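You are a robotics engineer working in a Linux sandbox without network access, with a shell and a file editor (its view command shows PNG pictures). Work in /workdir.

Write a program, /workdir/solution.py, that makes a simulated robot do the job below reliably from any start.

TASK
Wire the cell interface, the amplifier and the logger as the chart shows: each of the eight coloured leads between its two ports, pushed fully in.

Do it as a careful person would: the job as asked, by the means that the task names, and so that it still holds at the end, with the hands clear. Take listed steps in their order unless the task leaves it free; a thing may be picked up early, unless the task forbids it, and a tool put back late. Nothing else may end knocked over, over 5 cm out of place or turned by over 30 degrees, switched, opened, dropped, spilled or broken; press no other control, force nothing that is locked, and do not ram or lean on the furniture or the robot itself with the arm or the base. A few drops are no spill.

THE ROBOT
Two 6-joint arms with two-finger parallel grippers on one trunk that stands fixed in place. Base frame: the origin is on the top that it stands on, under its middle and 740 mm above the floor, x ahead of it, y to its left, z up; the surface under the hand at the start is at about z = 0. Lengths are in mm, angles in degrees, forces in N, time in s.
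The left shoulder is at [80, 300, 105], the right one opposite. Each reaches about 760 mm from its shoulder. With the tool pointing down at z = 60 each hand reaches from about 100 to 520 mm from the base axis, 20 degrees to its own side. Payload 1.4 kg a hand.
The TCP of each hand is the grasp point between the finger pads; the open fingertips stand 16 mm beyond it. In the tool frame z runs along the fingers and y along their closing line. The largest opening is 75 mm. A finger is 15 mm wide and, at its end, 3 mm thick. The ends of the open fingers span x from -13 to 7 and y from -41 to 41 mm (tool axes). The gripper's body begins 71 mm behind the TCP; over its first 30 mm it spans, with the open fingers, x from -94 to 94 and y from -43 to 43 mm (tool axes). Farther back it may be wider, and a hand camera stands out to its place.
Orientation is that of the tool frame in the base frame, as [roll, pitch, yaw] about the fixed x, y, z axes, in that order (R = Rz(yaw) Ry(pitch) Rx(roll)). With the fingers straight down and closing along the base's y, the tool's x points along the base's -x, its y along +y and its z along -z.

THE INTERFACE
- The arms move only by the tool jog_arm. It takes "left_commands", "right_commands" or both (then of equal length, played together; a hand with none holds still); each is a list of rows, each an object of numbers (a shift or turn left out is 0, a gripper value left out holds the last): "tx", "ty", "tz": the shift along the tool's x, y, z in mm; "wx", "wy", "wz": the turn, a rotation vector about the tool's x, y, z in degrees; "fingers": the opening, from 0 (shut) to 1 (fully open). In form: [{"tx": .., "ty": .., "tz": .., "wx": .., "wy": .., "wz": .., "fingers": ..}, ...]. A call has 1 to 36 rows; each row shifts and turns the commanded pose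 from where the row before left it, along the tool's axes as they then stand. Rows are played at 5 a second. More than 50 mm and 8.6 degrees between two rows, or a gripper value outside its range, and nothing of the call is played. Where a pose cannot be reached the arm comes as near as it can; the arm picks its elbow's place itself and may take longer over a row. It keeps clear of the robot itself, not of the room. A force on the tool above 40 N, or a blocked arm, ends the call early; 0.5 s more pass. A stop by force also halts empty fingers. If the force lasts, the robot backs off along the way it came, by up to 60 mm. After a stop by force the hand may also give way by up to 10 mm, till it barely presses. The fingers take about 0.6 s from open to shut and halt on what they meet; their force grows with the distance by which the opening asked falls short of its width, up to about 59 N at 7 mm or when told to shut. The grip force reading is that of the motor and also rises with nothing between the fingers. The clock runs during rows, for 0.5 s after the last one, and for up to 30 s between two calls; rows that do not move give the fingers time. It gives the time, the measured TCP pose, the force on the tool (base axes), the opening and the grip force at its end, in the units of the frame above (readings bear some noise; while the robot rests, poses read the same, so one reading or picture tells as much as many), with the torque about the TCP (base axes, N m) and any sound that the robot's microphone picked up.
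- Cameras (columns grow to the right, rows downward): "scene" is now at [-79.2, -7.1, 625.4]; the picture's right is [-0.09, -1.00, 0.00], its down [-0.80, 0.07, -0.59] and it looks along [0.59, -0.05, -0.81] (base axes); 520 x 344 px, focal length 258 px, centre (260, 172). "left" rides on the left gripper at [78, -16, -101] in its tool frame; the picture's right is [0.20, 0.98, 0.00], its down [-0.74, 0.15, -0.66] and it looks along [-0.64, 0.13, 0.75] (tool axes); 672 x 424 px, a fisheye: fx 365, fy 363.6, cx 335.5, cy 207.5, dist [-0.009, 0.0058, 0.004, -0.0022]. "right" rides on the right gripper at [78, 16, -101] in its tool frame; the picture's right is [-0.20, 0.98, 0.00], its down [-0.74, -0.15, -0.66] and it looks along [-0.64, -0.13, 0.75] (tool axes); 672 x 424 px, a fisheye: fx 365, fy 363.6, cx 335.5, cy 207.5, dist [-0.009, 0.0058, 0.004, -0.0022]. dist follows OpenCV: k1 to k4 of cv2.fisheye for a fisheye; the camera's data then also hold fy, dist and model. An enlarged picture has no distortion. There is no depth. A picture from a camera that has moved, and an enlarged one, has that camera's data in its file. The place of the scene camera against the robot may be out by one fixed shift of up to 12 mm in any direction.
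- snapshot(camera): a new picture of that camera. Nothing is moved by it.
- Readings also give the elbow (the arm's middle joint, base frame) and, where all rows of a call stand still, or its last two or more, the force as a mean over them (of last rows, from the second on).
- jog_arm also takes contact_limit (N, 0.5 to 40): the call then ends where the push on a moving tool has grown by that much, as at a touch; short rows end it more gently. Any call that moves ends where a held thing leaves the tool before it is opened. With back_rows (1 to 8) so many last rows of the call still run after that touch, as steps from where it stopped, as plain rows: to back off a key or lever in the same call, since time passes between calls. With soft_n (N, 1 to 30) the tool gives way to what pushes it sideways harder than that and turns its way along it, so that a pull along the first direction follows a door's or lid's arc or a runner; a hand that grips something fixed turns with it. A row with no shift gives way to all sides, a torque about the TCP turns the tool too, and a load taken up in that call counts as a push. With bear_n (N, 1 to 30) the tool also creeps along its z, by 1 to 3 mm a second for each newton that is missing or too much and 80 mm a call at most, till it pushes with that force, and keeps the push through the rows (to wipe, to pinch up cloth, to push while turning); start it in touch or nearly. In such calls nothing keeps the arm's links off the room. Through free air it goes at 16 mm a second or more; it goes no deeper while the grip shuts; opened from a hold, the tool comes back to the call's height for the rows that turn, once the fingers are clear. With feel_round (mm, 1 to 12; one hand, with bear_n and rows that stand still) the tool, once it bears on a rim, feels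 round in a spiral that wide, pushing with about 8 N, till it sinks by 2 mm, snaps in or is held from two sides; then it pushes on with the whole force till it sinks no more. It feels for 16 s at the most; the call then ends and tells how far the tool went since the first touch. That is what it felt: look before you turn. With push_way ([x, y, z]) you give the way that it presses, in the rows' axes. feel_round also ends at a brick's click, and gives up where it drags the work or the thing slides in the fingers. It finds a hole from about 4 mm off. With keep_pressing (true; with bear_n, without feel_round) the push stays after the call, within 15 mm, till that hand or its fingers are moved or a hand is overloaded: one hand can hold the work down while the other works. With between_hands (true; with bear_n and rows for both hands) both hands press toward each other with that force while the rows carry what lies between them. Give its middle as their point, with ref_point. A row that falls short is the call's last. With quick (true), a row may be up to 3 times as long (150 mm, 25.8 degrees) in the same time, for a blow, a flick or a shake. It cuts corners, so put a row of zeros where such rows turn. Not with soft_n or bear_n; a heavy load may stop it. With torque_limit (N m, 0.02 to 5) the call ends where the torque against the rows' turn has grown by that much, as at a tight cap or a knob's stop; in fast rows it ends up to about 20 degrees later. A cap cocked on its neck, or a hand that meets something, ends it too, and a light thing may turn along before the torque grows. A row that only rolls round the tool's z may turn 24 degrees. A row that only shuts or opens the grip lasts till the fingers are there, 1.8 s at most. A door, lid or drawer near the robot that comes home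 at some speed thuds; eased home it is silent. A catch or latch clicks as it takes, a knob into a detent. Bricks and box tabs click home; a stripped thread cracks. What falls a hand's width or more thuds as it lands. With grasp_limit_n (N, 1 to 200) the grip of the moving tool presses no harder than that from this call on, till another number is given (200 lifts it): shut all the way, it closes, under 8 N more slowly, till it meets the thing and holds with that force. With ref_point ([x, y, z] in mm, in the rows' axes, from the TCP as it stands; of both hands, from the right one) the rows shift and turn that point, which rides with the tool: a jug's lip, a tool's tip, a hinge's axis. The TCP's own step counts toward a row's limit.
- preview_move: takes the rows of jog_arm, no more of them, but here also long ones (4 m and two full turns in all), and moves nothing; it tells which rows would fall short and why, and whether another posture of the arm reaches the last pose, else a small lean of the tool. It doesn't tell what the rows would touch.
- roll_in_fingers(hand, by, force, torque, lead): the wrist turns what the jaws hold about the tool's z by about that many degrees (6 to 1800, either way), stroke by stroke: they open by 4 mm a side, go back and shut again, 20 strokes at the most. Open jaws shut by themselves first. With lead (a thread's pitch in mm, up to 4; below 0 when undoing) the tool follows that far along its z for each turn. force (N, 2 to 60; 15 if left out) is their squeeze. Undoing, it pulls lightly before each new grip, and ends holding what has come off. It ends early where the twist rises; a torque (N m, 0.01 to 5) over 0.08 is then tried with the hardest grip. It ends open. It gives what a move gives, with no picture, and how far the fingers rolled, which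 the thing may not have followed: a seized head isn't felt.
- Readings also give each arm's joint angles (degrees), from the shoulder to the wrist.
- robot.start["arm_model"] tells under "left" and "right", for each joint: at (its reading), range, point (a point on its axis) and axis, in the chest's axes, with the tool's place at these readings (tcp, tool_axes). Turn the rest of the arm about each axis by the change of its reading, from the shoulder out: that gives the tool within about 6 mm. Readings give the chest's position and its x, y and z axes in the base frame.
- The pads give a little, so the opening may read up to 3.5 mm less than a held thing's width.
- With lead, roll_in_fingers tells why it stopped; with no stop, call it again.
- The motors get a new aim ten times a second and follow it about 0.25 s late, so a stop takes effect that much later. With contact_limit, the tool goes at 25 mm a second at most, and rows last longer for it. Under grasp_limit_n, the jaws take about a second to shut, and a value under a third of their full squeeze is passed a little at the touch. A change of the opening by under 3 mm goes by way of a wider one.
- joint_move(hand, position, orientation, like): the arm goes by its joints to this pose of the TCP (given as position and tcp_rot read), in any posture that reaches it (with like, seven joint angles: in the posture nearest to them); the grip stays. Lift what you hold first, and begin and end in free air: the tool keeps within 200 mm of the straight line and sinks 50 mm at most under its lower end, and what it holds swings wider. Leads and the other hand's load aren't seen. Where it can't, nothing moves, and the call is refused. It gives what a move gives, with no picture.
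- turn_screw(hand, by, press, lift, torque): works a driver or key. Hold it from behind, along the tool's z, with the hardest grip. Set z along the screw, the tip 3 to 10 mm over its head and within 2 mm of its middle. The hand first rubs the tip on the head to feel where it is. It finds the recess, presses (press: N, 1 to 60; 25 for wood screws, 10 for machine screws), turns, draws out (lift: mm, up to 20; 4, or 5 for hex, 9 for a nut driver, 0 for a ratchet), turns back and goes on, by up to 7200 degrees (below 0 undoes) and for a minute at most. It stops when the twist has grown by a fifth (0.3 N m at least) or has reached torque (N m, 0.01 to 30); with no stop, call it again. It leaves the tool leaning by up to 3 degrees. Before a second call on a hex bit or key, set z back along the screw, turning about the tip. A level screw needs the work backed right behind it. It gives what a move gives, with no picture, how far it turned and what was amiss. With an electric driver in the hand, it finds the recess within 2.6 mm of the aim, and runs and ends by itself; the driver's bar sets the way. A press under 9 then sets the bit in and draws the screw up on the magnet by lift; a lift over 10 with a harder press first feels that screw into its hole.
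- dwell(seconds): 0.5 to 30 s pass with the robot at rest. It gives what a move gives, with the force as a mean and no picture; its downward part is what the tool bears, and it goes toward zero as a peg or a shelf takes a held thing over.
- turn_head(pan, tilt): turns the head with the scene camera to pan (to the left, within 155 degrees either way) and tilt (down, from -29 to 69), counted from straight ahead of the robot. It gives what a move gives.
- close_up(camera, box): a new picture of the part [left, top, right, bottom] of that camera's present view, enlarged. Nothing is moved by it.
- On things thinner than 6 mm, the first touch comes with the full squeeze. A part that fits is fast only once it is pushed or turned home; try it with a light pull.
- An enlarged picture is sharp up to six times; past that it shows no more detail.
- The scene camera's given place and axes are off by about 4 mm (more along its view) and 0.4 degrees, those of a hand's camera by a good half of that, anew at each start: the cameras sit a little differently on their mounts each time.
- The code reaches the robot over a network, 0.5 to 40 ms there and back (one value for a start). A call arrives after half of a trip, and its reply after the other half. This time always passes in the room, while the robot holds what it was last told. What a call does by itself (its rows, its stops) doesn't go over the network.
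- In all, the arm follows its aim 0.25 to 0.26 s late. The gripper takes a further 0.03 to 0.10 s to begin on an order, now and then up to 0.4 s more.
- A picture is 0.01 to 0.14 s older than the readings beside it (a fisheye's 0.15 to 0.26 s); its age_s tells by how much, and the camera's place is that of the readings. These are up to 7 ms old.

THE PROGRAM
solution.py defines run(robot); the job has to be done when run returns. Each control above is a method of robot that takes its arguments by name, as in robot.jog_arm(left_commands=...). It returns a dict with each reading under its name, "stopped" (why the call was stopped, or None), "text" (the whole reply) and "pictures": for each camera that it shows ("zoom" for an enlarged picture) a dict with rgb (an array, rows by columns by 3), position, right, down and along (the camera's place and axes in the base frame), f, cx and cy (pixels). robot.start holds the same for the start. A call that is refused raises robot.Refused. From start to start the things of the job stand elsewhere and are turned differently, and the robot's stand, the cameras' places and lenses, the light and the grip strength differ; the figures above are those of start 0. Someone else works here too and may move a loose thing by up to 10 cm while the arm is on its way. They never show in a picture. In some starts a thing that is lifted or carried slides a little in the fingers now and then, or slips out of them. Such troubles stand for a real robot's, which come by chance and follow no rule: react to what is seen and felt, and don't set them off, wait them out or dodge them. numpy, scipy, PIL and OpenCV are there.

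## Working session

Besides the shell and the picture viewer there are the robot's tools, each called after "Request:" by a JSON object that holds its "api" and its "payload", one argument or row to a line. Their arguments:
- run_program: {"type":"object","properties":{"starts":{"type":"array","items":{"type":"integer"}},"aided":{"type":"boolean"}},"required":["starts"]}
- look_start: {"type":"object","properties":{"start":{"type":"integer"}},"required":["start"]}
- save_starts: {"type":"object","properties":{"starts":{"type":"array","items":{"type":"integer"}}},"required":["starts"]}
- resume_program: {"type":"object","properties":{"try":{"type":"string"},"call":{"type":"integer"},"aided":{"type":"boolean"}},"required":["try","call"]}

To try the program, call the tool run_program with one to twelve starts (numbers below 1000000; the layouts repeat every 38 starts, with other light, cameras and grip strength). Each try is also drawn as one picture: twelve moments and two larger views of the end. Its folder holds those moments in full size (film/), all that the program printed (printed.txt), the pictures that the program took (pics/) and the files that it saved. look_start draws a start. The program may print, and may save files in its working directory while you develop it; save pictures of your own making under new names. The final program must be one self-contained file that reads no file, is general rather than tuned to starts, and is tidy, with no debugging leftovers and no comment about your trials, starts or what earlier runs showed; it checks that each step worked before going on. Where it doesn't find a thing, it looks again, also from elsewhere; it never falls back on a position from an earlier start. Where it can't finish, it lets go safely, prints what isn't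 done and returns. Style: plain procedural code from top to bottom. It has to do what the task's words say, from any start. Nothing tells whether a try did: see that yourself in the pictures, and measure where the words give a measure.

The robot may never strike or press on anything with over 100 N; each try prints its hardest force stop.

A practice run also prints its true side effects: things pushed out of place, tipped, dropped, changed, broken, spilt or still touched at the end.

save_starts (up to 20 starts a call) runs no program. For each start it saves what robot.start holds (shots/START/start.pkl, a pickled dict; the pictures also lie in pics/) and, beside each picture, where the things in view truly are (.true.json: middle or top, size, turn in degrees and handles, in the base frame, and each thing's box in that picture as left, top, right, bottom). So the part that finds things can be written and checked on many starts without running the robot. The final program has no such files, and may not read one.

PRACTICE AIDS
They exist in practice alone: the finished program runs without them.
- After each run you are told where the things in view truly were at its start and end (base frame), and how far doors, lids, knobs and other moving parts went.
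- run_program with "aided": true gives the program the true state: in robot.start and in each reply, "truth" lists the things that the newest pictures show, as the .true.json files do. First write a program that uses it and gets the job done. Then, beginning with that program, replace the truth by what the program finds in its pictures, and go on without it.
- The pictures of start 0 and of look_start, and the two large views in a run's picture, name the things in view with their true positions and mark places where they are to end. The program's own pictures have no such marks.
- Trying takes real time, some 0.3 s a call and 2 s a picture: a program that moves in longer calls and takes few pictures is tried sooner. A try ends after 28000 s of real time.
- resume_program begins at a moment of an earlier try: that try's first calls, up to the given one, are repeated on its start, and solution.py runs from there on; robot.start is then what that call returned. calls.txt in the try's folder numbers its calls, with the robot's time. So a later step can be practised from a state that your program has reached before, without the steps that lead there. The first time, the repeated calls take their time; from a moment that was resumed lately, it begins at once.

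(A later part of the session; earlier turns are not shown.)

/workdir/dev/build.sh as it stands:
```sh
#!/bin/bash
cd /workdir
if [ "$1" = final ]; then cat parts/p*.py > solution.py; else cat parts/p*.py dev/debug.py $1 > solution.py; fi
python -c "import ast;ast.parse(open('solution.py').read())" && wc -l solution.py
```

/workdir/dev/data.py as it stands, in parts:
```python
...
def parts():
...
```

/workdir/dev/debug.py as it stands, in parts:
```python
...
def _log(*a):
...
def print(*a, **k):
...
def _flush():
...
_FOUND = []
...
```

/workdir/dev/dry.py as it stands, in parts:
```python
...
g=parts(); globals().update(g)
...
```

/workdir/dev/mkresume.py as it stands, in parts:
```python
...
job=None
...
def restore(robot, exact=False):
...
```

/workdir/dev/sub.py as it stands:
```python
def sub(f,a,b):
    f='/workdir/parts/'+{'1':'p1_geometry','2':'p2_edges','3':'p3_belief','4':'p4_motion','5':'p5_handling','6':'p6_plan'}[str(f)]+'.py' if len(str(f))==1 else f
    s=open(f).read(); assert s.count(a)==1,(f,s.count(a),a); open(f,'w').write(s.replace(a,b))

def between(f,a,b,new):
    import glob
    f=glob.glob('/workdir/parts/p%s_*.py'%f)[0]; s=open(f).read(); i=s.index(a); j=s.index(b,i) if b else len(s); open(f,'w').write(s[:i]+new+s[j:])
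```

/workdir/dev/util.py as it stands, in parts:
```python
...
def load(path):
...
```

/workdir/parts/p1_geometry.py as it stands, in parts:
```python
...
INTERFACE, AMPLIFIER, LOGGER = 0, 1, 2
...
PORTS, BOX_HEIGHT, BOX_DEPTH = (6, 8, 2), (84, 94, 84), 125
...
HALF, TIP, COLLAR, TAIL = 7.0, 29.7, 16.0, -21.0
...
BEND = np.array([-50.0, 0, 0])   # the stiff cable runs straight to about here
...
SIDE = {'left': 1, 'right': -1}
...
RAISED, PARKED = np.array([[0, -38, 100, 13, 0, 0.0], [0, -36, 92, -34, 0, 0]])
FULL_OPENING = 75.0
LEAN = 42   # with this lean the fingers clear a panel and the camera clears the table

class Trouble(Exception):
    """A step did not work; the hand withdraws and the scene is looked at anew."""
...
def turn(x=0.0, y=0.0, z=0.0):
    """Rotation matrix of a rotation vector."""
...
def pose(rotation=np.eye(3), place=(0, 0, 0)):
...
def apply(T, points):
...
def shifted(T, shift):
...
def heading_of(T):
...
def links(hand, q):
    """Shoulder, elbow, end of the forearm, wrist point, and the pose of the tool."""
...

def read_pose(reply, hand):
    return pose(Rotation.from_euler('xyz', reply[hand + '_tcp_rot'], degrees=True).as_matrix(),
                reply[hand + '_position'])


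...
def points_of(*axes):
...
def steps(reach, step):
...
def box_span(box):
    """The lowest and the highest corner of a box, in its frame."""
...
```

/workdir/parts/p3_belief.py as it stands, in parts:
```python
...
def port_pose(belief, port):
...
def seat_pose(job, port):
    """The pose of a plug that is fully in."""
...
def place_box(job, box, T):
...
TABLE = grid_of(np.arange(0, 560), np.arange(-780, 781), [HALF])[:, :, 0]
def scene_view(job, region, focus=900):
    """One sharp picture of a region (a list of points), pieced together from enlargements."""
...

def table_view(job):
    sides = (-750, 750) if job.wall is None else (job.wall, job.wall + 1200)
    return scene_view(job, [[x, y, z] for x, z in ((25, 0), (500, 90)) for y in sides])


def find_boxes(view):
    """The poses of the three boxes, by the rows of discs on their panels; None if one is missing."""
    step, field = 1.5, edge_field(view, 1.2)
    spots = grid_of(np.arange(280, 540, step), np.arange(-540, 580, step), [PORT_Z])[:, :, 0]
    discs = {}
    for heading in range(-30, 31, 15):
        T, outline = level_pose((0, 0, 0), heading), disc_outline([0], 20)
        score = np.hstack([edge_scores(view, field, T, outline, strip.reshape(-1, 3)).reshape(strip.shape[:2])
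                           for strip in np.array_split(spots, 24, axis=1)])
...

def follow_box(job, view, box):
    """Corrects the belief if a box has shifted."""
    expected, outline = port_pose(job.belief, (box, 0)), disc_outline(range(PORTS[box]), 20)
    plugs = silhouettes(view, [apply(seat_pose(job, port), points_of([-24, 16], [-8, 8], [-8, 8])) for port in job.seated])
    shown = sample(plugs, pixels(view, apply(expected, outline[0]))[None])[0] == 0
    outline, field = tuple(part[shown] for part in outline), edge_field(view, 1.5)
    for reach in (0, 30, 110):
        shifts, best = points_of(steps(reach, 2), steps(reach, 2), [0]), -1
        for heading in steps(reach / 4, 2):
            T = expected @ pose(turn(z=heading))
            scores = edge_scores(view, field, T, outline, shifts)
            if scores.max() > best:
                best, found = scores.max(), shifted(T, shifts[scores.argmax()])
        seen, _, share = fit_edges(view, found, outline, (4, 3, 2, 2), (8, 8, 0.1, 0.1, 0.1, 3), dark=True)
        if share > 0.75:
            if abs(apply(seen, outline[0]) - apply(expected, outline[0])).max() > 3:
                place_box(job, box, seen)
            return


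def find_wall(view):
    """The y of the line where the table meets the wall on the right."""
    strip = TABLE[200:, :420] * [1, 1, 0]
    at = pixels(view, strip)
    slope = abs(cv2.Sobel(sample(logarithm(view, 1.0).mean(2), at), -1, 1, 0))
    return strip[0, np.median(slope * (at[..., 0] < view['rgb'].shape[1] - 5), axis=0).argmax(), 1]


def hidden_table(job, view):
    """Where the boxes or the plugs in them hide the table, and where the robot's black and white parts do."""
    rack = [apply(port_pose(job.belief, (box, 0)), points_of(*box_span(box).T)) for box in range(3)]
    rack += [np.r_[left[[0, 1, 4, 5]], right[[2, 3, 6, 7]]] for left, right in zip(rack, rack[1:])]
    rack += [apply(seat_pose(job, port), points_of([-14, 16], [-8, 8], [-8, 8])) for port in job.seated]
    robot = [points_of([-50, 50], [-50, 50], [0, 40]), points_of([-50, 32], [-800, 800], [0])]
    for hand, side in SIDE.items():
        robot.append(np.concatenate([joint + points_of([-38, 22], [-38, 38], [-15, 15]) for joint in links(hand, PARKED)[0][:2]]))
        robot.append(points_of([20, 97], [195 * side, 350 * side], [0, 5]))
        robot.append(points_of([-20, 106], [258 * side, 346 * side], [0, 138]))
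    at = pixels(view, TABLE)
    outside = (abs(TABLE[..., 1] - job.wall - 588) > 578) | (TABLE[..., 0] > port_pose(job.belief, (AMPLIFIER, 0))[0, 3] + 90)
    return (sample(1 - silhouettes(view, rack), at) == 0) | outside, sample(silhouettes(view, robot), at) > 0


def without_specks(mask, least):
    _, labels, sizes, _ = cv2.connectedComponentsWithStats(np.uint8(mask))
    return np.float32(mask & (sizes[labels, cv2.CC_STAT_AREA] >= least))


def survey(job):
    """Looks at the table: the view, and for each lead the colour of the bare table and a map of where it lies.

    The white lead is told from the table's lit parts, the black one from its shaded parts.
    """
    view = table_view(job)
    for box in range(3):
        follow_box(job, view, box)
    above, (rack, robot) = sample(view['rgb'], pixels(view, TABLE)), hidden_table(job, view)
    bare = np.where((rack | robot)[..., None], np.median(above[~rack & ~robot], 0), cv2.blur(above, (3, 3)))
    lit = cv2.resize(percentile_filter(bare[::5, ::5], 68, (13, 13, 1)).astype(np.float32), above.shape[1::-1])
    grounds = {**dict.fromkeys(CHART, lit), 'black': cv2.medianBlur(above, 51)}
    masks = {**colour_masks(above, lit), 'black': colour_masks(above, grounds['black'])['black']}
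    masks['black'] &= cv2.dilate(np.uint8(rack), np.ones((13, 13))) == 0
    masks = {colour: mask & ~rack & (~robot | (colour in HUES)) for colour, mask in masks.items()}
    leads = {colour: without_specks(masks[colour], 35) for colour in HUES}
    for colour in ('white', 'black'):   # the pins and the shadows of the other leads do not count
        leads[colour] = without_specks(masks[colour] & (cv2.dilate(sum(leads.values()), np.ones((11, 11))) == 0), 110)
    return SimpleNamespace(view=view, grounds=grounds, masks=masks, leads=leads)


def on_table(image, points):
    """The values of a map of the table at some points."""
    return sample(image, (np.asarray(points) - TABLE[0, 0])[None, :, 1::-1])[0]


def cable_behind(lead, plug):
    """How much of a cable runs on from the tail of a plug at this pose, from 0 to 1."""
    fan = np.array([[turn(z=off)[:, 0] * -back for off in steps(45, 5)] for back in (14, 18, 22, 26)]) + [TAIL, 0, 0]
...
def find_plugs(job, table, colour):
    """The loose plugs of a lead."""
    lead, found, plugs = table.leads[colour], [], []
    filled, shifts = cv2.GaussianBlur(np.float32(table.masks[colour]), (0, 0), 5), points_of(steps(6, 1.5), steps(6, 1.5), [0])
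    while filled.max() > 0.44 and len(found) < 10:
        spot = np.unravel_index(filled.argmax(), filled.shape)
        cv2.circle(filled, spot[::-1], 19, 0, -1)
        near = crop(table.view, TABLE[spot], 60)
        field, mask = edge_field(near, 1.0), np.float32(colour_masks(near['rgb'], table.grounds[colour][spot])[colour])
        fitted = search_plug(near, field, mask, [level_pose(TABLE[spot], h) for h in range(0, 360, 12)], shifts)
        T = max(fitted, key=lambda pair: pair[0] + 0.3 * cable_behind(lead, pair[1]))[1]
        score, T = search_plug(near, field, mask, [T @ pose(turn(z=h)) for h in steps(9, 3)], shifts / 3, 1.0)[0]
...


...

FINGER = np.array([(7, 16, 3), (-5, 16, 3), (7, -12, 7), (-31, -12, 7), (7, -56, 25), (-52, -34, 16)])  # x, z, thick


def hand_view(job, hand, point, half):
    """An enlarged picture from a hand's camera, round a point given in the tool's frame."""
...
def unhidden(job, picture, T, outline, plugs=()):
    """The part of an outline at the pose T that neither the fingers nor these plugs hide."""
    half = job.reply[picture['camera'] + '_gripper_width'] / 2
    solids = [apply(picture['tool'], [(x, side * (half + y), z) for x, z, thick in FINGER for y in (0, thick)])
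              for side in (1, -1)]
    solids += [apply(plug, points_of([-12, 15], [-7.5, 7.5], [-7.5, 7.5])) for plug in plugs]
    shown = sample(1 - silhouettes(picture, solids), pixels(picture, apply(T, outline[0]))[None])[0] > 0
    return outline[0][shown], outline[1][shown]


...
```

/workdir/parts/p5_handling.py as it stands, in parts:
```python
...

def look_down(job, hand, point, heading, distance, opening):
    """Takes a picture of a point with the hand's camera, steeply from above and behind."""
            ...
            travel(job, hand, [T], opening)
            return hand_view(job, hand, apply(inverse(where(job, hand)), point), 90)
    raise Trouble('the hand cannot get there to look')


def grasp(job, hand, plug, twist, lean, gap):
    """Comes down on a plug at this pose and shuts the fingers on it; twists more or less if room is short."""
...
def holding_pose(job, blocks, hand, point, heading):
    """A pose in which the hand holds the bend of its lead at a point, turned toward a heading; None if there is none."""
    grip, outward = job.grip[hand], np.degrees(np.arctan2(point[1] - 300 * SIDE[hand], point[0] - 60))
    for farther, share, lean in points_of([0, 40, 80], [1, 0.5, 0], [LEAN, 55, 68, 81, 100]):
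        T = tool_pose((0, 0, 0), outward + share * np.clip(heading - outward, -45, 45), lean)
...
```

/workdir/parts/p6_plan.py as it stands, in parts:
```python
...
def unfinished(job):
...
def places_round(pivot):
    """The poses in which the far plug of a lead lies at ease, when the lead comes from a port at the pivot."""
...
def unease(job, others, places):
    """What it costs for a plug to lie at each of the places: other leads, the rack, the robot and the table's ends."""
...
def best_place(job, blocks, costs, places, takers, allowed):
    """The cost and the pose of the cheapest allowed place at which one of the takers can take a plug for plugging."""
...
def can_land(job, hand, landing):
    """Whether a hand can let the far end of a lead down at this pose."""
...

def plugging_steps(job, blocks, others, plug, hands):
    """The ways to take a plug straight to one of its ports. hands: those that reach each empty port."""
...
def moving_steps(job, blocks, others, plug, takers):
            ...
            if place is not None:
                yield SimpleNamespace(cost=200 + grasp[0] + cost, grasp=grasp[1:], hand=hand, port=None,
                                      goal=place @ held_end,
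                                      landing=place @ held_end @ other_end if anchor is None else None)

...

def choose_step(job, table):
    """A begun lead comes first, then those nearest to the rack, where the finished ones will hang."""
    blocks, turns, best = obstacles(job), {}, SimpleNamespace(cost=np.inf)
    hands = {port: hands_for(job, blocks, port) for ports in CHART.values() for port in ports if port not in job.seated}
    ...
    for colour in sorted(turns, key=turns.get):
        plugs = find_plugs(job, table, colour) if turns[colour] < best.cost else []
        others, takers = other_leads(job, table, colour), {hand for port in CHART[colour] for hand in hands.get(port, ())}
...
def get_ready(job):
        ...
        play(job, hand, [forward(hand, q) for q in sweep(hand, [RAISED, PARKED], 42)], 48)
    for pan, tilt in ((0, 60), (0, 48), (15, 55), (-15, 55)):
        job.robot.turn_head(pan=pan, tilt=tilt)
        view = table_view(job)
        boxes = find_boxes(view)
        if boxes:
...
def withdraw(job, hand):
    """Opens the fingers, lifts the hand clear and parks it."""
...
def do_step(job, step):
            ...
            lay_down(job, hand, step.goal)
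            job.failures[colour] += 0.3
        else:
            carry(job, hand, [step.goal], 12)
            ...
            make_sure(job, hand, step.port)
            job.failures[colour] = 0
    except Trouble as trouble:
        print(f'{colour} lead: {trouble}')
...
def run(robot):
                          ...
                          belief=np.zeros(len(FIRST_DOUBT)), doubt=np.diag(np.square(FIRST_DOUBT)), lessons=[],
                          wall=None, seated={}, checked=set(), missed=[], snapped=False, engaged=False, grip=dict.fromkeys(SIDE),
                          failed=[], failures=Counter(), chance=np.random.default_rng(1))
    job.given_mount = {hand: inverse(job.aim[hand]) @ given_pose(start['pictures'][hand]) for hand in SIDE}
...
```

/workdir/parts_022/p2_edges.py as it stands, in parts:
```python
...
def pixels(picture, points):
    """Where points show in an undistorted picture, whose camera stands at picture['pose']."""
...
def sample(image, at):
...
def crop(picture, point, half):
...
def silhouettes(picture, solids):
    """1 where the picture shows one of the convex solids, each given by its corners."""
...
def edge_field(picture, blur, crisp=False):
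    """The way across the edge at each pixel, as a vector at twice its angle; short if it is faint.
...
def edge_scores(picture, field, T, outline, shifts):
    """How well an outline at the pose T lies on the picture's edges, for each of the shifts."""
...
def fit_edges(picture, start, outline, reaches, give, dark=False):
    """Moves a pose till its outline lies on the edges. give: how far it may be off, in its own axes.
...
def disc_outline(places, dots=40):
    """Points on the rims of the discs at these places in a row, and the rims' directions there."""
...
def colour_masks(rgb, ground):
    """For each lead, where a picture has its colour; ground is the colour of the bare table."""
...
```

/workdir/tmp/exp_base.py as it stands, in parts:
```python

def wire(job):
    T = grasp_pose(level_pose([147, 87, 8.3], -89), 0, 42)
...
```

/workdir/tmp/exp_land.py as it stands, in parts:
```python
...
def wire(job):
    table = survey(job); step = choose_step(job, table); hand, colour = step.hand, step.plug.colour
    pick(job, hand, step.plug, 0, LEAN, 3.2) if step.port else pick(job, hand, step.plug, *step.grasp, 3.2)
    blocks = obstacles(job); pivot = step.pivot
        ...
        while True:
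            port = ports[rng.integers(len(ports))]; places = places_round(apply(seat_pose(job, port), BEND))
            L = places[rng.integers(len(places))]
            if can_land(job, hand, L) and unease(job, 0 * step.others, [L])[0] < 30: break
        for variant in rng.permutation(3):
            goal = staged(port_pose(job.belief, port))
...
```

```bash
cd /workdir && cat dev/debug.py dev/dry.py dev/clog.sh dev/mtops.py
```

```text
# ======== development only ========
import pickle, time, traceback, os, sys
np.set_printoptions(precision=1, suppress=True, linewidth=220)
_LOG = open('log.txt', 'w'); _N = [0]; _JOB = [None]; _CALLS = [0]; _STEP=[0]; _LAST=[None]
def _log(*a):
    job = _JOB[0]
    print('[%d t%.0f]' % (_CALLS[0], job.reply['t'] if job else 0), *a, file=_LOG, flush=True)
def _save(tag, im):
    _N[0] += 1
    cv2.imwrite('d%04d_s%02d_%s.jpg' % (_N[0], _STEP[0], tag), np.ascontiguousarray(im[..., ::-1]), [1, 88])
def _dots(im, picture, P, col):
    for u in pixels(picture, P).clip(-999, 9999): cv2.circle(im, (int(round(u[0] * 4)), int(round(u[1] * 4))), 4, col, -1, shift=2)
def _wrap(name):
    def deco(f):
        g = globals()[name]
        globals()[name] = lambda *a, **k: f(g, *a, **k)
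    return deco
_print = print
def print(*a, **k):
    _print(*a, **k)
    if 'file' not in k: _log('>>>', *a)
@_wrap('fit_edges')
def _(g, picture, start, outline, *a, **k):
    r = g(picture, start, outline, *a, **k); _LAST[0] = r[2]; _OUT[0] = apply(r[0], outline[0])
    return r
_OUT = [None]; _PICS = []
def _mark(P, v): _PICS[-1].setdefault('fits', []).append((P, v))
def _plug(picture, T): return apply(T, plug_outline(eye_of(picture, T), 0.6)[0])
@_wrap('fit_plug')
def _(g, job, picture, *a):
    r = g(job, picture, *a)
    if r[0] > picture.get('score', 0): picture['score'] = r[0]; picture['plug'] = r[1]
    return r
def _flush():
    while _PICS:
        p = _PICS.pop(0); im = (p['rgb'] * min(3, 110 / np.median(p['rgb']))).clip(0, 255).astype(np.uint8)
        if 'plug' in p: p.setdefault('fits', []).append((_plug(p, p['plug']), p['score']))
        for P, share in p.get('fits', []): _dots(im, p, P[::2], (0, 255, 0))
        cv2.putText(im, '%d %s %s' % (p['call'], p['by'], ' '.join('%.2f' % s for _, s in p.get('fits', []))), (5, 660), 0, 1.1, (255, 255, 0), 2)
        _save(p['by'], im)
        pickle.dump({k: v for k, v in p.items() if k not in ('rgb', 'fits')}, open('d%04d.pkl' % _N[0], 'wb'))
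@_wrap('hand_view')
def _(g, job, hand, point, half):
    _flush(); p = g(job, hand, point, half); by = sys._getframe(2).f_code.co_name
    p['by'] = sys._getframe(3).f_code.co_name if by == 'look_down' else by; p['call'] = _CALLS[0]; _PICS.append(p)
    return p
def _keep(name, args):
    _PICS[-1].setdefault('args', []).append((name, args, {k: v for k, v in vars(_JOB[0]).items() if k in ('belief', 'mount', 'wall')} | {'seated': dict(_JOB[0].seated), 'reply': {k: v for k, v in _JOB[0].reply.items() if 'width' in k}}))
@_wrap('sight_port')
def _(g, job, picture, port, expected, reach, plugs=(), least=0.4):
    _keep('sight_port', (port, expected, reach, plugs))
    r = g(job, picture, port, expected, reach, plugs, least); _mark(apply(r[0], disc_outline(np.arange(PORTS[port[0]]) - port[1])[0]), r[2]); _LAST[0] = picture['pshare'] = r[2]
    if reach > 6: _log('  port', port, 'off', to_vector(inverse(port_pose(job.belief, port)) @ r[0]), 'share %.2f' % r[2])
    return r
@_wrap('sight_lying_plug')
def _(g, job, picture, plug):
    _keep('sight_lying_plug', (plug,))
    try: return g(job, picture, plug)
    finally: _log('  lying off', to_vector(inverse(plug.pose) @ picture['plug']), 'score %.2f' % picture['score'])
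@_wrap('sight_held_plug')
def _(g, job, picture, grip):
    _keep('sight_held_plug', (grip,))
    T = g(job, picture, grip); _HELD[0] = _LAST[0]; _mark(_OUT[0], _LAST[0])
    return T
_HELD = [0]
@_wrap('sight_both')
def _(g, job, hand, port, last, reach):
    grip = job.grip[hand]; r = g(job, hand, port, last, reach)
    _log('  tip', r[1], 'rot', to_vector(inverse(r[0]) @ where(job, hand) @ job.grip[hand])[3:], 'slip', to_vector(inverse(grip) @ job.grip[hand])[[0, 1, 2, 4]], 'sh %.2f %.2f' % (_HELD[0], _LAST[0]))
    return r
@_wrap('press')
def _(g, job, hand, seen, depth, force, pace=6):
    g(job, hand, seen, depth, force, pace); y = job.reply; r = 'snap' in str(y.get('heard'))
    v = inverse(seen) @ where(job, hand) @ job.grip[hand]
    _log('  PRESS', depth, force, 'SNAP' if r else '', 'read', apply(v, [TIP, 0, 0]), to_vector(v)[3:], 'F', np.array(y[hand + '_ft_force']) @ seen[:3, :3])
    return r
_MAX = [99]
@_wrap('do_step')
def _(g, *a):
    g(*a); _MAX[0] -= 1
    if not _MAX[0]: survey(a[0]); raise Trouble('enough')
@_wrap('inspect')
def _(g, job, hand, port):
    r = g(job, hand, port); _log('  seated', port, 'depth %.2f' % r[1], 'score %.2f' % _PICS[-1].get('score', 0))
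    return r
@_wrap('grasp')
def _(g, job, hand, plug, twist, lean, gap):
    try: g(job, hand, plug, twist, lean, gap)
    finally: _log('  shut', job.reply[hand + '_gripper_width'], 'off', to_vector(inverse(grasp_pose(plug, twist, lean, gap)) @ where(job, hand))[:3], 'z %.1f' % plug[2, 3])
@_wrap('learn')
def _(g, job, picture, *a):
    _JOB[0] = job; g(job, picture, *a)
@_wrap('measure_mount')
def _(g, job, hand):
    _JOB[0] = job; g(job, hand); _log('mount', hand, job.mount[hand][:3, 3] - job.given_mount[hand][:3, 3])
@_wrap('calibrate')
def _(g, job, hand, *a):
    g(job, hand, *a); _log('belief', hand, job.belief[ARM_AT[hand]:][:18], 'scene', job.belief[36:42], 'boxes', job.belief[42:], 'wall', job.wall)
@_wrap('table_view')
def _(g, job):
    _flush(); _STEP[0] += 1; call = _CALLS[0]; v = g(job)
    im = sample(v['rgb'], pixels(v, TABLE))[::-1, ::-1]
    _save('top', (im * min(3, 110 / np.median(im))).clip(0, 255).astype(np.uint8))
    cv2.imwrite('view%02d.jpg' % _STEP[0], v['rgb'][..., ::-1], [1, 97])
    pickle.dump(dict(view={k: x for k, x in v.items() if k != 'rgb'}, job={k: x for k, x in vars(job).items() if k not in ('robot', 'reply', 'lessons', 'failed')}, call=call, step=_STEP[0]), open('view%02d.pkl' % _STEP[0], 'wb'))
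    return v
_FOUND = []
@_wrap('find_plugs')
def _(g, *a):
    r = g(*a); _FOUND.extend(r); return r
@_wrap('choose_step')
def _(g, job, table):
    _FOUND.clear(); t = time.process_time(); s = g(job, table)
    _log('== step', _STEP[0], 'seated', len(job.seated), 'plugs', ' '.join('%s(%.0f,%.0f,%.0f|%.2f)' % (p.colour[:3], *p.pose[:2, 3], heading_of(p.pose), p.score) for p in _FOUND))
    if s: _log('   -> s%d' % _STEP[0], s.plug.colour, s.plug.pose[:2, 3].round(), round(heading_of(s.plug.pose)), s.hand, 'grasp', *s.grasp, 'cost %.0f' % s.cost, 'port %s' % (s.port,) if s.port else 'MOVE to %s %.0f' % (s.goal[:2, 3], heading_of(s.goal)), 'land %.0f %.0f %.0f' % (*s.landing[:2, 3], heading_of(s.landing)) if s.landing is not None else '', 'cpu %.1f' % (time.process_time() - t))
    return s
@_wrap('settle')
def _(g, job, hand, aim):
    before = trailing(job, hand); by = sys._getframe(1).f_code.co_name
    g(job, hand, aim)
    if by == 'play' or trailing(job, hand) > 1.5: _log('  settle', by, '%.1f -> %.1f' % (before, trailing(job, hand)))
class _Robot:
    def __init__(self, robot): self.r = robot
    def __getattr__(self, name):
        f = getattr(self.r, name)
        if name in ('start', 'Refused'): return f
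        def call(**k):
            _CALLS[0] += 1; r = f(**k)
            if r.get('heard') and 'snap' != str(r['heard']): _log('HEARD', r['heard'])
            if name == 'jog_arm' and ('short' in r['text'] or 'reach' in r['text']): _log('TEXT', [l for l in r['text'].split('\n') if 'short' in l or 'reach' in l])
            if name == 'jog_arm' and _FLY[0]:
                cv2.imwrite('fly%04d_s%02d.jpg' % (_CALLS[0], _STEP[0]), self.r.snapshot(camera='scene')['pictures']['scene']['rgb'][..., ::-1]); _CALLS[0] += 1
            if 'feel_round' in k: _log('FEEL', str(r['stopped'])[:90])
            if name == 'jog_arm' and r['stopped'] and 'feel_round' not in k: _log('STOP', r['stopped'][:110])
            return r
        return call
@_wrap('run')
def _(g, robot):
    t = time.time()
    try: g(_Robot(robot))
    except Exception: _log(traceback.format_exc()); raise
    finally:
        _flush(); _log('end; real %.0f s, cpu %.0f s' % (time.time() - t, time.process_time()), 'boxes', _JOB[0].belief[42:])
@_wrap('place_box')
def _(g, job, box, T):
    if job.wall is not None: _log('BOX MOVED', box, to_vector(inverse(port_pose(job.belief, (box, 0))) @ T))
    g(job, box, T)
_FLY = [False]
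@_wrap('bring')
def _(g, job, hand, goal, pivot, landing=None):
    _FLY[0] = landing is not None; _log('  bring pivot', pivot)
    try: g(job, hand, goal, pivot, landing)
    finally: _FLY[0] = False
# usage: dry.py run:step ...   plans a step on a saved view and draws it
import sys; sys.path.insert(0,'/workdir/dev')
from data import *
import time
g=parts(); globals().update(g)
def load_view(run,step):
    v=pickle.load(open('%s/view%02d.pkl'%(run,step),'rb')); job=SimpleNamespace(**v['job']); view=v['view']
    view['rgb']=cv2.imread('%s/view%02d.jpg'%(run,step))[...,::-1].copy()
    job.missed=[]; job.failed=[]
    g['table_view']=lambda job:view
    return job,view
if __name__=='__main__':
  ims=[]
  for a in sys.argv[1:]:
    run,step=a.split(':'); job,view=load_view('runs/'+run,int(step))
    t=time.process_time(); table=g['survey'](job); t1=time.process_time(); s=choose_step(job,table); t2=time.process_time()
    im=bright(sample(view['rgb'],pixels(view,TABLE))).copy()
    px=lambda p:(int(p[1]+780),int(p[0]))
    if s:
        print(a,s.plug.colour,s.plug.pose[:2,3].round(),round(heading_of(s.plug.pose)),s.hand,s.grasp,'cost %.0f'%s.cost,s.port,s.landing is not None and (s.landing[:2,3].round(),round(heading_of(s.landing))),'cpu %.1f %.1f'%(t1-t,t2-t1))
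        T=grasp_pose(s.plug.pose,*s.grasp); job.grip[s.hand]=grip_after(s.plug.pose,s.grasp[0],T)
        g['where']=lambda job,hand:hover(T); job.reply={s.hand+'_gripper_width':13}
        def fake(job,hand,aims,*a,**k):
            P=[apply(true_pose(job.belief,hand,A)@job.grip[hand],BEND) for A in aims]
            print('   rows',len(P),'cpu %.1f'%(time.process_time()-t2),'z',' '.join('%.0f'%p[2] for p in P[::5]))
            for p in P: cv2.circle(im,px(p),max(1,int(p[2]/70)),(0,255,255),1)
        g['play']=fake
        try: bring(job,s.hand,s.goal,s.pivot,s.landing)
        except Trouble as e: print('   ',e)
        for P,c in ((s.landing,(255,0,255)),(s.goal,(0,255,0))):
            if P is not None: cv2.arrowedLine(im,px(apply(P,[TAIL,0,0])),px(apply(P,[TIP,0,0])),c,3)
    else: print(a,'no step')
    im=im[::-1,::-1][40:,100:-200].copy(); cv2.putText(im,a,(5,25),0,0.9,(255,255,0),2); ims.append(im)
  G=grid(ims,2); k=min(1,1600/G.shape[1]); save('tmp/a.jpg',cv2.resize(G,None,fx=k,fy=k,interpolation=cv2.INTER_AREA))
#!/bin/bash
for r in "$@"; do echo "## $r"; grep -E -- '-> s|>>>|STOP|HEARD|TEXT|seated \(|BOX|end;' runs/$r/log.txt | sed -e 's/score.*//' -e 's/ boxes.*//' -e 's/    -> / /' -e 's/\.0 / /g' | cut -c1-150 | awk '/seated \(/{printf " =>%s", $NF; next}{printf "\n%s", $0}'; echo; done
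# usage: mtops.py cols run:step ...   top views of several runs, centred on the rack
import sys,glob,cv2,pickle
sys.path.insert(0,'/workdir/dev')
from util import *
ims=[]
for a in sys.argv[2:]:
    d,s=a.split(':'); d='/workdir/runs/'+d
    wall=int(pickle.load(open(d+'/view%02d.pkl'%max(2,int(s)),'rb'))['job']['wall'])
    im=cv2.imread(glob.glob(d+'/d*_s%02d_top.jpg'%int(s))[0])[60:,max(0,780-wall-1180):780-wall,::-1].copy()
    cv2.putText(im,a[4:],(5,25),0,0.9,(255,255,0),2); ims.append(im)
g=grid(ims,int(sys.argv[1])); k=min(1,1600/g.shape[1])
save('/workdir/tmp/a.jpg',cv2.resize(g,None,fx=k,fy=k,interpolation=cv2.INTER_AREA))
```

```bash
cd /workdir && cp -r parts parts_pre033 && cat > tmp/e1.py <<'EOF'
import sys; sys.path.insert(0,'/workdir/dev')
from sub import *
between(3,"def table_view(job):","def find_boxes",'''def table_view(job):
    sides = (-750, 750) if job.wall is None else (job.wall, job.wall + 1200)
    return scene_view(job, [[x, y, z] for x, z in ((25, 0), (500, 90)) for y in sides])


def head_views(job):
    """Pictures of the table, each with the head turned another way."""
    for pan, tilt in ((0, 60), (0, 48), (15, 55), (-15, 55)):
        job.robot.turn_head(pan=pan, tilt=tilt)
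        yield table_view(job)


''')
between(3,"def follow_box(job","def find_wall",'''def follow_box(job, view, box):
    """Corrects the belief if a box has shifted; tells whether the box was found."""
    expected, outline = port_pose(job.belief, (box, 0)), disc_outline(range(PORTS[box]), 20)
    plugs = silhouettes(view, [apply(seat_pose(job, port), points_of([-24, 16], [-8, 8], [-8, 8]))
                               for port in job.seated])
    shown = sample(plugs, pixels(view, apply(expected, outline[0]))[None])[0] == 0
    outline, field = tuple(part[shown] for part in outline), edge_field(view, 1.5)
    for reach in (0, 30, 110):
        shifts, best = points_of(steps(reach, 2), steps(reach, 2), [0]), -1
        for heading in steps(reach / 4, 2):
            T = expected @ pose(turn(z=heading))
            scores = edge_scores(view, field, T, outline, shifts)
            if scores.max() > best:
                best, found = scores.max(), shifted(T, shifts[scores.argmax()])
        seen, _, share = fit_edges(view, found, outline, (4, 3, 2, 2), (8, 8, 0.1, 0.1, 0.1, 3), dark=True)
        if share > 0.68:
            if abs(apply(seen, outline[0]) - apply(expected, outline[0])).max() > 3:
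                place_box(job, box, seen)
            return True
    return False


''')
between(3,"def hidden_table(job","def without_specks",'''def fingers_in(job, picture):
    """The corners of the two fingers in a hand's picture."""
    half = job.reply[picture['camera'] + '_gripper_width'] / 2
    return [apply(picture['tool'], [(x, side * (half + y), z) for x, z, thick in FINGER for y in (0, thick)])
            for side in (1, -1)]


def hidden_table(job, view):
    """Where the boxes or the plugs in them hide the table, and where the robot's black and white parts do."""
    rack = [apply(port_pose(job.belief, (box, 0)), points_of(*box_span(box).T)) for box in range(3)]
    rack += [np.r_[left[[0, 1, 4, 5]], right[[2, 3, 6, 7]]] for left, right in zip(rack, rack[1:])]
    rack += [apply(seat_pose(job, port), points_of([-14, 16], [-8, 8], [-8, 8])) for port in job.seated]
    robot = [points_of([-50, 50], [-50, 50], [0, 40]), points_of([-50, 32], [-800, 800], [0])]
    for hand, side in SIDE.items():
        robot.append(np.concatenate([joint + points_of([-38, 22], [-38, 38], [-15, 15])
                                     for joint in links(hand, PARKED)[0][:2]]))
        robot.append(points_of([20, 97], [195 * side, 350 * side], [0, 5]))
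        robot.append(points_of([-20, 106], [258 * side, 346 * side], [0, 138]))
    if view['camera'] in SIDE:
        robot += fingers_in(job, view)
    at, far = pixels(view, TABLE), port_pose(job.belief, (AMPLIFIER, 0))[0, 3] + 90
    outside = (abs(TABLE[..., 1] - job.wall - 588) > 578) | (TABLE[..., 0] > far)
    return (sample(1 - silhouettes(view, rack), at) == 0) | outside, sample(silhouettes(view, robot), at) > 0


''')
between(3,"def survey(job):","    above, (rack",'''def map_leads(job, view):
    """The table in a picture: for each lead, the colour of the bare table and a map of where the lead lies.

    The white lead is told from the table's lit parts, the black one from its shaded parts.
    """
''')
sub(3,'''    return SimpleNamespace(view=view, grounds=grounds, masks=masks, leads=leads)
''','''    return SimpleNamespace(view=view, grounds=grounds, masks=masks, leads=leads)


def survey(job):
    """Looks at the boxes and the leads from the head."""
    for view in head_views(job):
        if all([follow_box(job, view, box) for box in range(3)]):
            return map_leads(job, view)
    raise Trouble('a box is no longer found')
''')
sub(3,'''FINGER = np.array([(7, 16, 3), (-5, 16, 3), (7, -12, 7), (-31, -12, 7), (7, -56, 25), (-52, -34, 16)])  # x, z, thick


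''','')
sub(1,'''FULL_OPENING = 75.0
''','''FINGER = [(7, 16, 3), (-5, 16, 3), (7, -12, 7), (-31, -12, 7), (7, -56, 25), (-52, -34, 16)]   # x, z, thickness
FULL_OPENING = 75.0
''')
sub(3,'''    half = job.reply[picture['camera'] + '_gripper_width'] / 2
    solids = [apply(picture['tool'], [(x, side * (half + y), z) for x, z, thick in FINGER for y in (0, thick)])
              for side in (1, -1)]
    solids += [apply(plug, points_of([-12, 15], [-7.5, 7.5], [-7.5, 7.5])) for plug in plugs]
''','''    solids = fingers_in(job, picture) + [apply(plug, points_of([-12, 15], [-7.5, 7.5], [-7.5, 7.5])) for plug in plugs]
''')
sub(3,'''    lead, found, plugs = table.leads[colour], [], []
    filled, shifts = cv2.GaussianBlur(np.float32(table.masks[colour]), (0, 0), 5), points_of(steps(6, 1.5), steps(6, 1.5), [0])
''','''    lead, found, plugs = table.leads[colour], [], []
    filled = cv2.GaussianBlur(np.float32(table.masks[colour]), (0, 0), 5)
    shifts, zoom = points_of(steps(6, 1.5), steps(6, 1.5), [0]), 1.7 if table.view['camera'] in SIDE else 1
''')
sub(3,'''        near = crop(table.view, TABLE[spot], 60)
        field, mask = edge_field(near, 1.0), np.float32(colour_masks(near['rgb'], table.grounds[colour][spot])[colour])
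''','''        near = crop(table.view, TABLE[spot], round(60 * zoom))
        field, mask = edge_field(near, zoom), np.float32(colour_masks(near['rgb'], table.grounds[colour][spot])[colour])
''')
sub(5,'''def look_down(job, hand, point, heading, distance, opening):''','''def look_down(job, hand, point, heading, distance, opening, half=90):''')
sub(5,'''point), 90)''','''point), half)''')

sub(6,'''                places = places_round(apply(seat_pose(job, port), BEND))
                cost, landing = best_place(job, blocks, unease(job, others, places), places,
                                           hands[ports[1 - ports.index(port)]], lambda T: can_land(job, hand, T))
''','''                places, second = places_round(apply(seat_pose(job, port), BEND)), ports[1 - ports.index(port)]
                costs = unease(job, others, places) + 250 * loops_back(job, places, port, second)
                cost, landing = best_place(job, blocks, costs, places, hands[second], lambda T: can_land(job, hand, T))
''')
sub(6,'''def plugging_steps(''','''def loops_back(job, places, first, second):
    """From which places a lead in its first port would cross itself, before the camera, on its way to the second."""
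    start, end = seat_pose(job, first)[1, 3], seat_pose(job, second)[1, 3]
    return np.array([abs(end - start) < 150 and (place[1, 3] - start) * (end - start) < 0 for place in places])


def plugging_steps(''')
sub(6,'''                yield SimpleNamespace(cost=200 + grasp[0] + cost, grasp=grasp[1:], hand=hand, port=None,
                                      goal=place @ held_end,
''','''                yield SimpleNamespace(cost=200 + 100 * job.moves[plug.colour] + grasp[0] + cost, grasp=grasp[1:],
                                      hand=hand, port=None, goal=place @ held_end,
''')
sub(6,'''            job.failures[colour] += 0.3
''','''            job.moves[colour] += 1
            job.failures[colour] += 0.3
''')
sub(6,'''            job.failures[colour] = 0
''','''            job.moves[colour] = job.failures[colour] = 0
''')
sub(6,'''def choose_step(job, table):
    """A begun lead comes first, then those nearest to the rack, where the finished ones will hang."""
''','''def choose_step(job, table, searched):
    """The best step with a plug on the map searched; None if there is none.

    A begun lead comes first, then those nearest to the rack, where the finished ones will hang.
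    """
''')
sub(6,"plugs = find_plugs(job, table, colour) if","plugs = find_plugs(job, searched, colour) if")
sub(6,'''    for pan, tilt in ((0, 60), (0, 48), (15, 55), (-15, 55)):
        job.robot.turn_head(pan=pan, tilt=tilt)
        view = table_view(job)
        boxes''','''    for view in head_views(job):
        boxes''')
sub(6,'''def wire(job):''','''def search_by_hand(job, table):
    """Lets the hands look over the table bit by bit, till a plug shows that can be taken; returns that step."""
    step = None
    for hand, side in SIDE.items():
        for spot in points_of([290, 160], side * np.array([70, 270, 470]), [HALF]):
            with suppress(Trouble):
                picture = look_down(job, hand, spot, outward_of(hand, spot) / 2, 380, FULL_OPENING, 130)
                step = choose_step(job, table, map_leads(job, picture))
            if step:
                break
        withdraw(job, hand)
        if step:
            return step
    return None


def wire(job):''')
sub(6,"step = choose_step(job, table)\n","step = choose_step(job, table, table) or search_by_hand(job, table)\n")
sub(5,'''    grip, outward = job.grip[hand], np.degrees(np.arctan2(point[1] - 300 * SIDE[hand], point[0] - 60))
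''','''    grip, outward = job.grip[hand], outward_of(hand, point)
''')
sub(1,'''def read_pose(''','''def outward_of(hand, point):
    """The heading from the base of an arm to a point."""
    return np.degrees(np.arctan2(point[1] - 300 * SIDE[hand], point[0] - 60))


def read_pose(''')
sub(6,'''wall=None, seated={}, checked=set(), missed=[], snapped=False, engaged=False, grip=dict.fromkeys(SIDE),
                          failed=[], failures=Counter(), chance=np.random.default_rng(1))''','''wall=None, seated={}, checked=set(), grip=dict.fromkeys(SIDE), snapped=False, engaged=False,
                          missed=[], failed=[], failures=Counter(), moves=Counter(), chance=np.random.default_rng(1))''')
sub('dev/debug.py','''def _(g, job, table):
    _FOUND.clear(); t = time.process_time(); s = g(job, table)''','''def _(g, job, table, searched):
    _FOUND.clear(); t = time.process_time(); s = g(job, table, searched)''')
sub('dev/dry.py',"job.missed=[]; job.failed=[]","job.missed=[]; job.failed=[]; job.moves=getattr(job,'moves',Counter()); job.robot=SimpleNamespace(turn_head=lambda **k:None)")
sub('dev/dry.py',"choose_step(job,table)","choose_step(job,table,table)")
EOF
python tmp/e1.py && dev/build.sh && ls runs | tail -20 && python dev/dry.py 022_s0:14 022_s6:14 2>&1 | tail; cat dev/mkresume.py; grep -n "survey\|choose_step" dev/*.py | grep -v "^dev/debug\|^dev/dry"
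```

```text
1754 solution.py
022_start7
022_start8
022_start9
023_start19
024_start19
025_start19
026_start19
027_start19
028_start19
029_start0
029_start13
029_start19
029_start3
029_start36
029_start5
029_start6
029_start8
030_start19
031_start19
032_start13
Traceback (most recent call last):
  File "/workdir/dev/dry.py", line 15, in <module>
    run,step=a.split(':'); job,view=load_view('runs/'+run,int(step))
                                    ~~~~~~~~~^^^^^^^^^^^^^^^^^^^^^^^
  File "/workdir/dev/dry.py", line 7, in load_view
    v=pickle.load(open('%s/view%02d.pkl'%(run,step),'rb')); job=SimpleNamespace(**v['job']); view=v['view']
                  ~~~~^^^^^^^^^^^^^^^^^^^^^^^^^^^^^^^^^^^
FileNotFoundError: [Errno 2] No such file or directory: 'runs/022_s0/view14.pkl'
# usage: mkresume.py run_dir call expfile : builds solution.py with the job state of that moment embedded
import sys,glob,pickle,base64,subprocess
d,call,exp=sys.argv[1],int(sys.argv[2]),sys.argv[3]
job=None
for f in sorted(glob.glob(d+'/view*.pkl')):
    v=pickle.load(open(f,'rb'))
    if v['call']<=call: job=v['job']
info={}
for f in sorted(glob.glob(d+'/d*.pkl')):
    p=pickle.load(open(f,'rb'))
    if p['call']<=call:
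        for name,args,st in p.get('args',[]): info[name]=args
import json
start={h:json.load(open(d+'/pics/000_%s.json'%h)) for h in ('left','right')}
blob=base64.b64encode(pickle.dumps((job,info,start))).decode()
open('/workdir/tmp/extra.py','w').write('''
import base64
def restore(robot, exact=False):
    state, info, first = pickle.loads(base64.b64decode(%r))
    r = _Robot(robot); _CALLS[0] = %d
    job = SimpleNamespace(**state); job.robot, job.reply, job.lessons = r, robot.dwell(seconds=0.5) if 'left_position' not in robot.start else robot.start, []
    if not exact: job.aim = {hand: read_pose(job.reply, hand) for hand in SIDE}
    _JOB[0] = job
    class R(_Robot):
        start = dict(pictures={h: dict(p, rgb=np.zeros((424, 672, 3), np.uint8)) for h, p in first.items()})
    job.robot = R(robot)
    return job, info
'''%(blob,call)+open(exp).read())
subprocess.run(['/workdir/dev/build.sh','/workdir/tmp/extra.py'])
dev/e6.py:36:    pickle.dump(dict(p=p,tiles=tiles,truth=list(truth.values()),hands=hands,s=s),open('survey.pkl','wb'))
dev/e7.py:45:    pickle.dump(dict(p=p,m=m,truth=list(TRUTH.values()),hands=hands,s=s),open('survey.pkl','wb'))
dev/m1.py:6:    table=g['survey'](job); im=bright(sample(view['rgb'],pixels(view,TABLE))).copy()
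dev/m2.py:6:    job,view=load_view(run,step); table=g['survey'](job); out=''
dev/t_dim.py:19:    f=f'/workdir/runs/011_start{n}/survey.pkl'; m=pickle.load(open(f,'rb'))['m']; m['pose']=given_pose(m); im=m['rgb'].copy()
dev/t_plug.py:44:for f in sorted(glob.glob('/workdir/runs/011_*/survey.pkl')):
dev/t_rack.py:36:for f in sorted(glob.glob('/workdir/runs/011_*/survey.pkl')):
dev/v.py:5:for f in sorted(glob.glob('/workdir/runs/011_*/survey.pkl')):
dev/v2.py:5:for f in sorted(glob.glob('/workdir/runs/011_*/survey.pkl')):
dev/w1.py:4:job,view=load_view('runs/'+run,int(step)); table=g['survey'](job); blocks=obstacles(job)
dev/w5.py:3:run,step=sys.argv[1].split(':'); job,view=load_view('runs/'+run,int(step)); table=g['survey'](job); s=choose_step(job,table)
```

```bash
cd /workdir && sed -i 's/choose_step(job,table)/choose_step(job,table,table)/' dev/w5.py && python dev/dry.py 022_start0:14 022_start6:14 2>&1 | tail; grep -E "== step" runs/022_start6/log.txt | cut -c1-200 | tail -8; cat tmp/exp_base.py; python - <<'EOF'
import pickle,glob
for r in ('022_start6','022_start0'):
  print([(v['step'],v['call']) for v in (pickle.load(open(f,'rb')) for f in sorted(glob.glob('/workdir/runs/%s/view*.pkl'%r)))])
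EOF
```

```text
022_start0:14 yellow [204. 397.] 69 left (0, 42) cost 0 (1, 3) False cpu 1.4 3.3
   rows 39 cpu 0.2 z 92 174 225 264 277 250 178 90
022_start6:14 black [ 150. -456.] -99 right (0, 42) cost 0 (2, 1) False cpu 1.3 2.8
   rows 26 cpu 0.2 z 89 184 236 263 183 71
[513 t738] == step 15 seated 10 plugs whi(214,-555,-72|1.93) bla(232,-328,-156|1.36)
[543 t786] == step 16 seated 10 plugs bla(384,42,93|1.41) whi(189,-490,-90|1.84)
[578 t836] == step 17 seated 11 plugs bla(282,-272,48|1.39)
[591 t853] == step 18 seated 11 plugs red(172,244,75|2.13) red(176,-108,-66|2.13)
[630 t908] == step 19 seated 12 plugs red(248,-264,-69|2.16)
[672 t960] == step 20 seated 13 plugs yel(56,-100,-102|2.21) yel(142,246,78|2.17)
[714 t1018] == step 21 seated 14 plugs yel(290,370,63|2.20)
[754 t1070] == step 22 seated 15 plugs 

def wire(job):
    T = grasp_pose(level_pose([147, 87, 8.3], -89), 0, 42)
    travel(job, "right", [tool_pose([300, -20, 130], 105, 25)], 75)
    travel(job, 'left', [hover(T)], 25)
    move(job, 'left', [shifted(T, [0, 0, 30])], 14)
    move(job, 'left', [T], 5, free=False, contact_limit=12); _log('z', where(job, 'left')[2, 3] - T[2, 3], job.reply['left_joint angles'], job.reply['text'][:300])
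    cv2.imwrite('a.jpg', job.robot.close_up(camera='scene', box=[90, 150, 290, 310])['pictures']['zoom']['rgb'][..., ::-1])
    cv2.imwrite('b.jpg', job.robot.snapshot(camera='right')['pictures']['right']['rgb'][..., ::-1])
[(1, 7), (2, 34), (3, 73), (4, 115), (5, 144), (6, 186), (7, 231), (8, 244), (9, 283), (10, 319), (11, 357), (12, 398), (13, 433), (14, 460), (15, 504), (16, 534), (17, 569), (18, 582), (19, 621), (20, 663), (21, 705), (22, 745)]
[(1, 7), (2, 34), (3, 77), (4, 116), (5, 161), (6, 202), (7, 240), (8, 276), (9, 316), (10, 353), (11, 380), (12, 425), (13, 465), (14, 506), (15, 543), (16, 598), (17, 642), (18, 678), (19, 717), (20, 754)]
```

```bash
cd /workdir && cat > tmp/exp_search.py <<'EOF'

def run(robot):
    job, info = restore(robot, True); job.failed = []; job.moves = Counter(); job.engaged = False
    table = survey(job)
    show = lambda t: ' '.join('%s(%.0f,%.0f,%.0f|%.2f)' % (p.colour[:3], *p.pose[:2, 3], heading_of(p.pose), p.score) for c in unfinished(job) for p in find_plugs(job, t, c))
    _log('head', show(table)); k = [0]
    def fake(job, table, searched):
        k[0] += 1; v = searched.view
        im = sample(v['rgb'], pixels(v, TABLE))[::-1, ::-1]; cv2.imwrite('hs%02d.jpg' % k[0], im[..., ::-1]); cv2.imwrite('hr%02d.jpg' % k[0], v['rgb'][..., ::-1])
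        t = time.process_time(); _log('hand', v['camera'], v['pose'][:3, 3], 'f %.0f' % v['f'], show(searched), 'cpu %.1f' % (time.process_time() - t))
    globals()['choose_step'] = fake
    search_by_hand(job, table); _flush()
EOF
python dev/mkresume.py runs/022_start6 34 tmp/exp_search.py
```

```text
1778 solution.py
```

Request:
{"api": "resume_program", "payload": {
  "try": "022_start6",
  "call": 34
}}

```text
start 6: the program ran to its end; ended at 109 s after 20 calls; force stops 0; side effects: none; picture: runs/033_start6/film.png
truly, at the start (base frame, mm): yellow lead middle [98.0, 73.0, 3.0]; yellow plug middle [140.0, 251.0, 7.0], turned -90.0 degrees; yellow plug middle [53.0, -104.0, 7.0], turned -125.0 degrees; purple lead middle [216.0, 160.0, 3.0]; purple plug middle [244.0, 340.0, 7.0], turned -85.0 degrees; purple plug middle [187.0, -20.0, 7.0], turned -120.0 degrees; white lead middle [280.0, 128.0, 3.0]; white plug middle [278.0, 310.0, 7.0], turned -68.0 degrees; white plug middle [281.0, -55.0, 7.0], turned -105.0 degrees; red lead middle [370.0, 121.0, 3.0]; red plug middle [375.0, 304.0, 7.0], turned -68.0 degrees; red plug middle [376.0, -61.0, 7.0], turned -112.0 degrees; green lead middle [244.0, -405.0, 4.0]; green plug middle [222.0, -227.0, 7.0], turned -73.0 degrees; green plug middle [249.0, -586.0, 7.0], turned -158.0 degrees; black lead middle [262.0, -315.0, 3.0]
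truly, at the end (base frame, mm): yellow lead middle [98.0, 73.0, 3.0]; yellow plug middle [140.0, 251.0, 7.0], turned -90.0 degrees; yellow plug middle [53.0, -104.0, 7.0], turned -125.0 degrees; purple lead middle [216.0, 160.0, 3.0]; purple plug middle [244.0, 340.0, 7.0], turned -85.0 degrees; purple plug middle [187.0, -20.0, 7.0], turned -120.0 degrees; white lead middle [280.0, 128.0, 3.0]; white plug middle [278.0, 310.0, 7.0], turned -68.0 degrees; white plug middle [281.0, -55.0, 7.0], turned -105.0 degrees; red lead middle [370.0, 121.0, 3.0]; red plug middle [375.0, 304.0, 7.0], turned -68.0 degrees; red plug middle [376.0, -61.0, 7.0], turned -112.0 degrees; green lead middle [244.0, -405.0, 4.0]; green plug middle [222.0, -227.0, 7.0], turned -73.0 degrees; green plug middle [249.0, -586.0, 7.0], turned -158.0 degrees; black lead middle [262.0, -315.0, 3.0]
```

```bash
cd /workdir && cut -c1-260 runs/033_start6/log.txt; ls runs/033_start6 | head -40; cat dev/util.py
```

```text
[44 t51] head red(378,-56,-90|2.04) red(376,300,87|2.03) ora(312,-502,-87|2.12) ora(308,-147,90|2.11) yel(57,-100,-102|2.21) yel(142,247,75|2.19) gre(226,-230,105|2.14) gre(250,-580,-87|2.14) blu(398,-509,-84|2.11) blu(376,-154,90|2.06) pur(189,-16,-99|2.15) p
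[46 t70] hand left [  8.9 167.6 247.3] f 793 red(378,-56,-90|1.91) red(376,-1,-102|1.41) blu(381,-164,-42|1.49) pur(192,-16,-99|2.02) whi(288,-52,-87|1.82) cpu 3.5
[48 t77] hand left [ 48.8 290.3 244.2] f 792  cpu 0.1
[51 t88] hand right [  14.5 -165.7  244.6] f 793 red(376,-55,-87|1.98) red(374,-18,93|1.38) ora(307,-146,93|2.07) blu(374,-154,93|1.94) pur(192,-14,-99|2.12) whi(286,-48,-90|1.69) bla(274,-136,84|2.04) bla(264,-178,-90|1.35) cpu 5.5
[53 t97] hand right [  55.3 -296.3  241. ] f 792 ora(307,-502,-87|2.01) ora(308,-433,-111|1.31) gre(247,-581,-84|2.13) blu(386,-508,-90|1.95) whi(454,-686,-18|1.45) whi(396,-686,-21|1.44) bla(242,-488,-99|1.97) bla(240,-458,72|1.39) cpu 6.1
calls.txt
d0001_s01_top.jpg
d0002.pkl
d0002_s01_search_by_hand.jpg
d0003.pkl
d0003_s01_search_by_hand.jpg
d0004.pkl
d0004_s01_search_by_hand.jpg
d0005.pkl
d0005_s01_search_by_hand.jpg
film
film.png
hr01.jpg
hr02.jpg
hr03.jpg
hr04.jpg
hs01.jpg
hs02.jpg
hs03.jpg
hs04.jpg
log.txt
pics
printed.txt
solution.py
view01.jpg
view01.pkl
import sys,json,pickle,glob
sys.path.insert(0,'/workdir/dev')
import numpy as np, cv2
np.set_printoptions(precision=2,suppress=True,linewidth=200)
def load(path):
    p={k:(np.array(v) if isinstance(v,list) else v) for k,v in json.load(open(path[:-4]+'.json')).items()}
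    p['rgb']=cv2.imread(path)[:,:,::-1].copy()
    return p
def save(path,rgb): cv2.imwrite(path,np.ascontiguousarray(np.clip(rgb,0,255).astype(np.uint8)[...,::-1] if rgb.ndim==3 else np.clip(rgb,0,255).astype(np.uint8)))
def grid(ims,n,size=None):
    ims=[np.clip(i,0,255).astype(np.uint8) for i in ims]
    ims=[np.dstack([i]*3) if i.ndim==2 else i for i in ims]
    if size: ims=[cv2.resize(i,None,fx=size/max(i.shape[:2]),fy=size/max(i.shape[:2]),interpolation=cv2.INTER_AREA) for i in ims]
    h=max(i.shape[0] for i in ims); w=max(i.shape[1] for i in ims)
    out=np.zeros((h*((len(ims)+n-1)//n),w*n,3),np.uint8)
    for k,i in enumerate(ims): out[k//n*h:k//n*h+i.shape[0],k%n*w:k%n*w+i.shape[1]]=i
    return out
```

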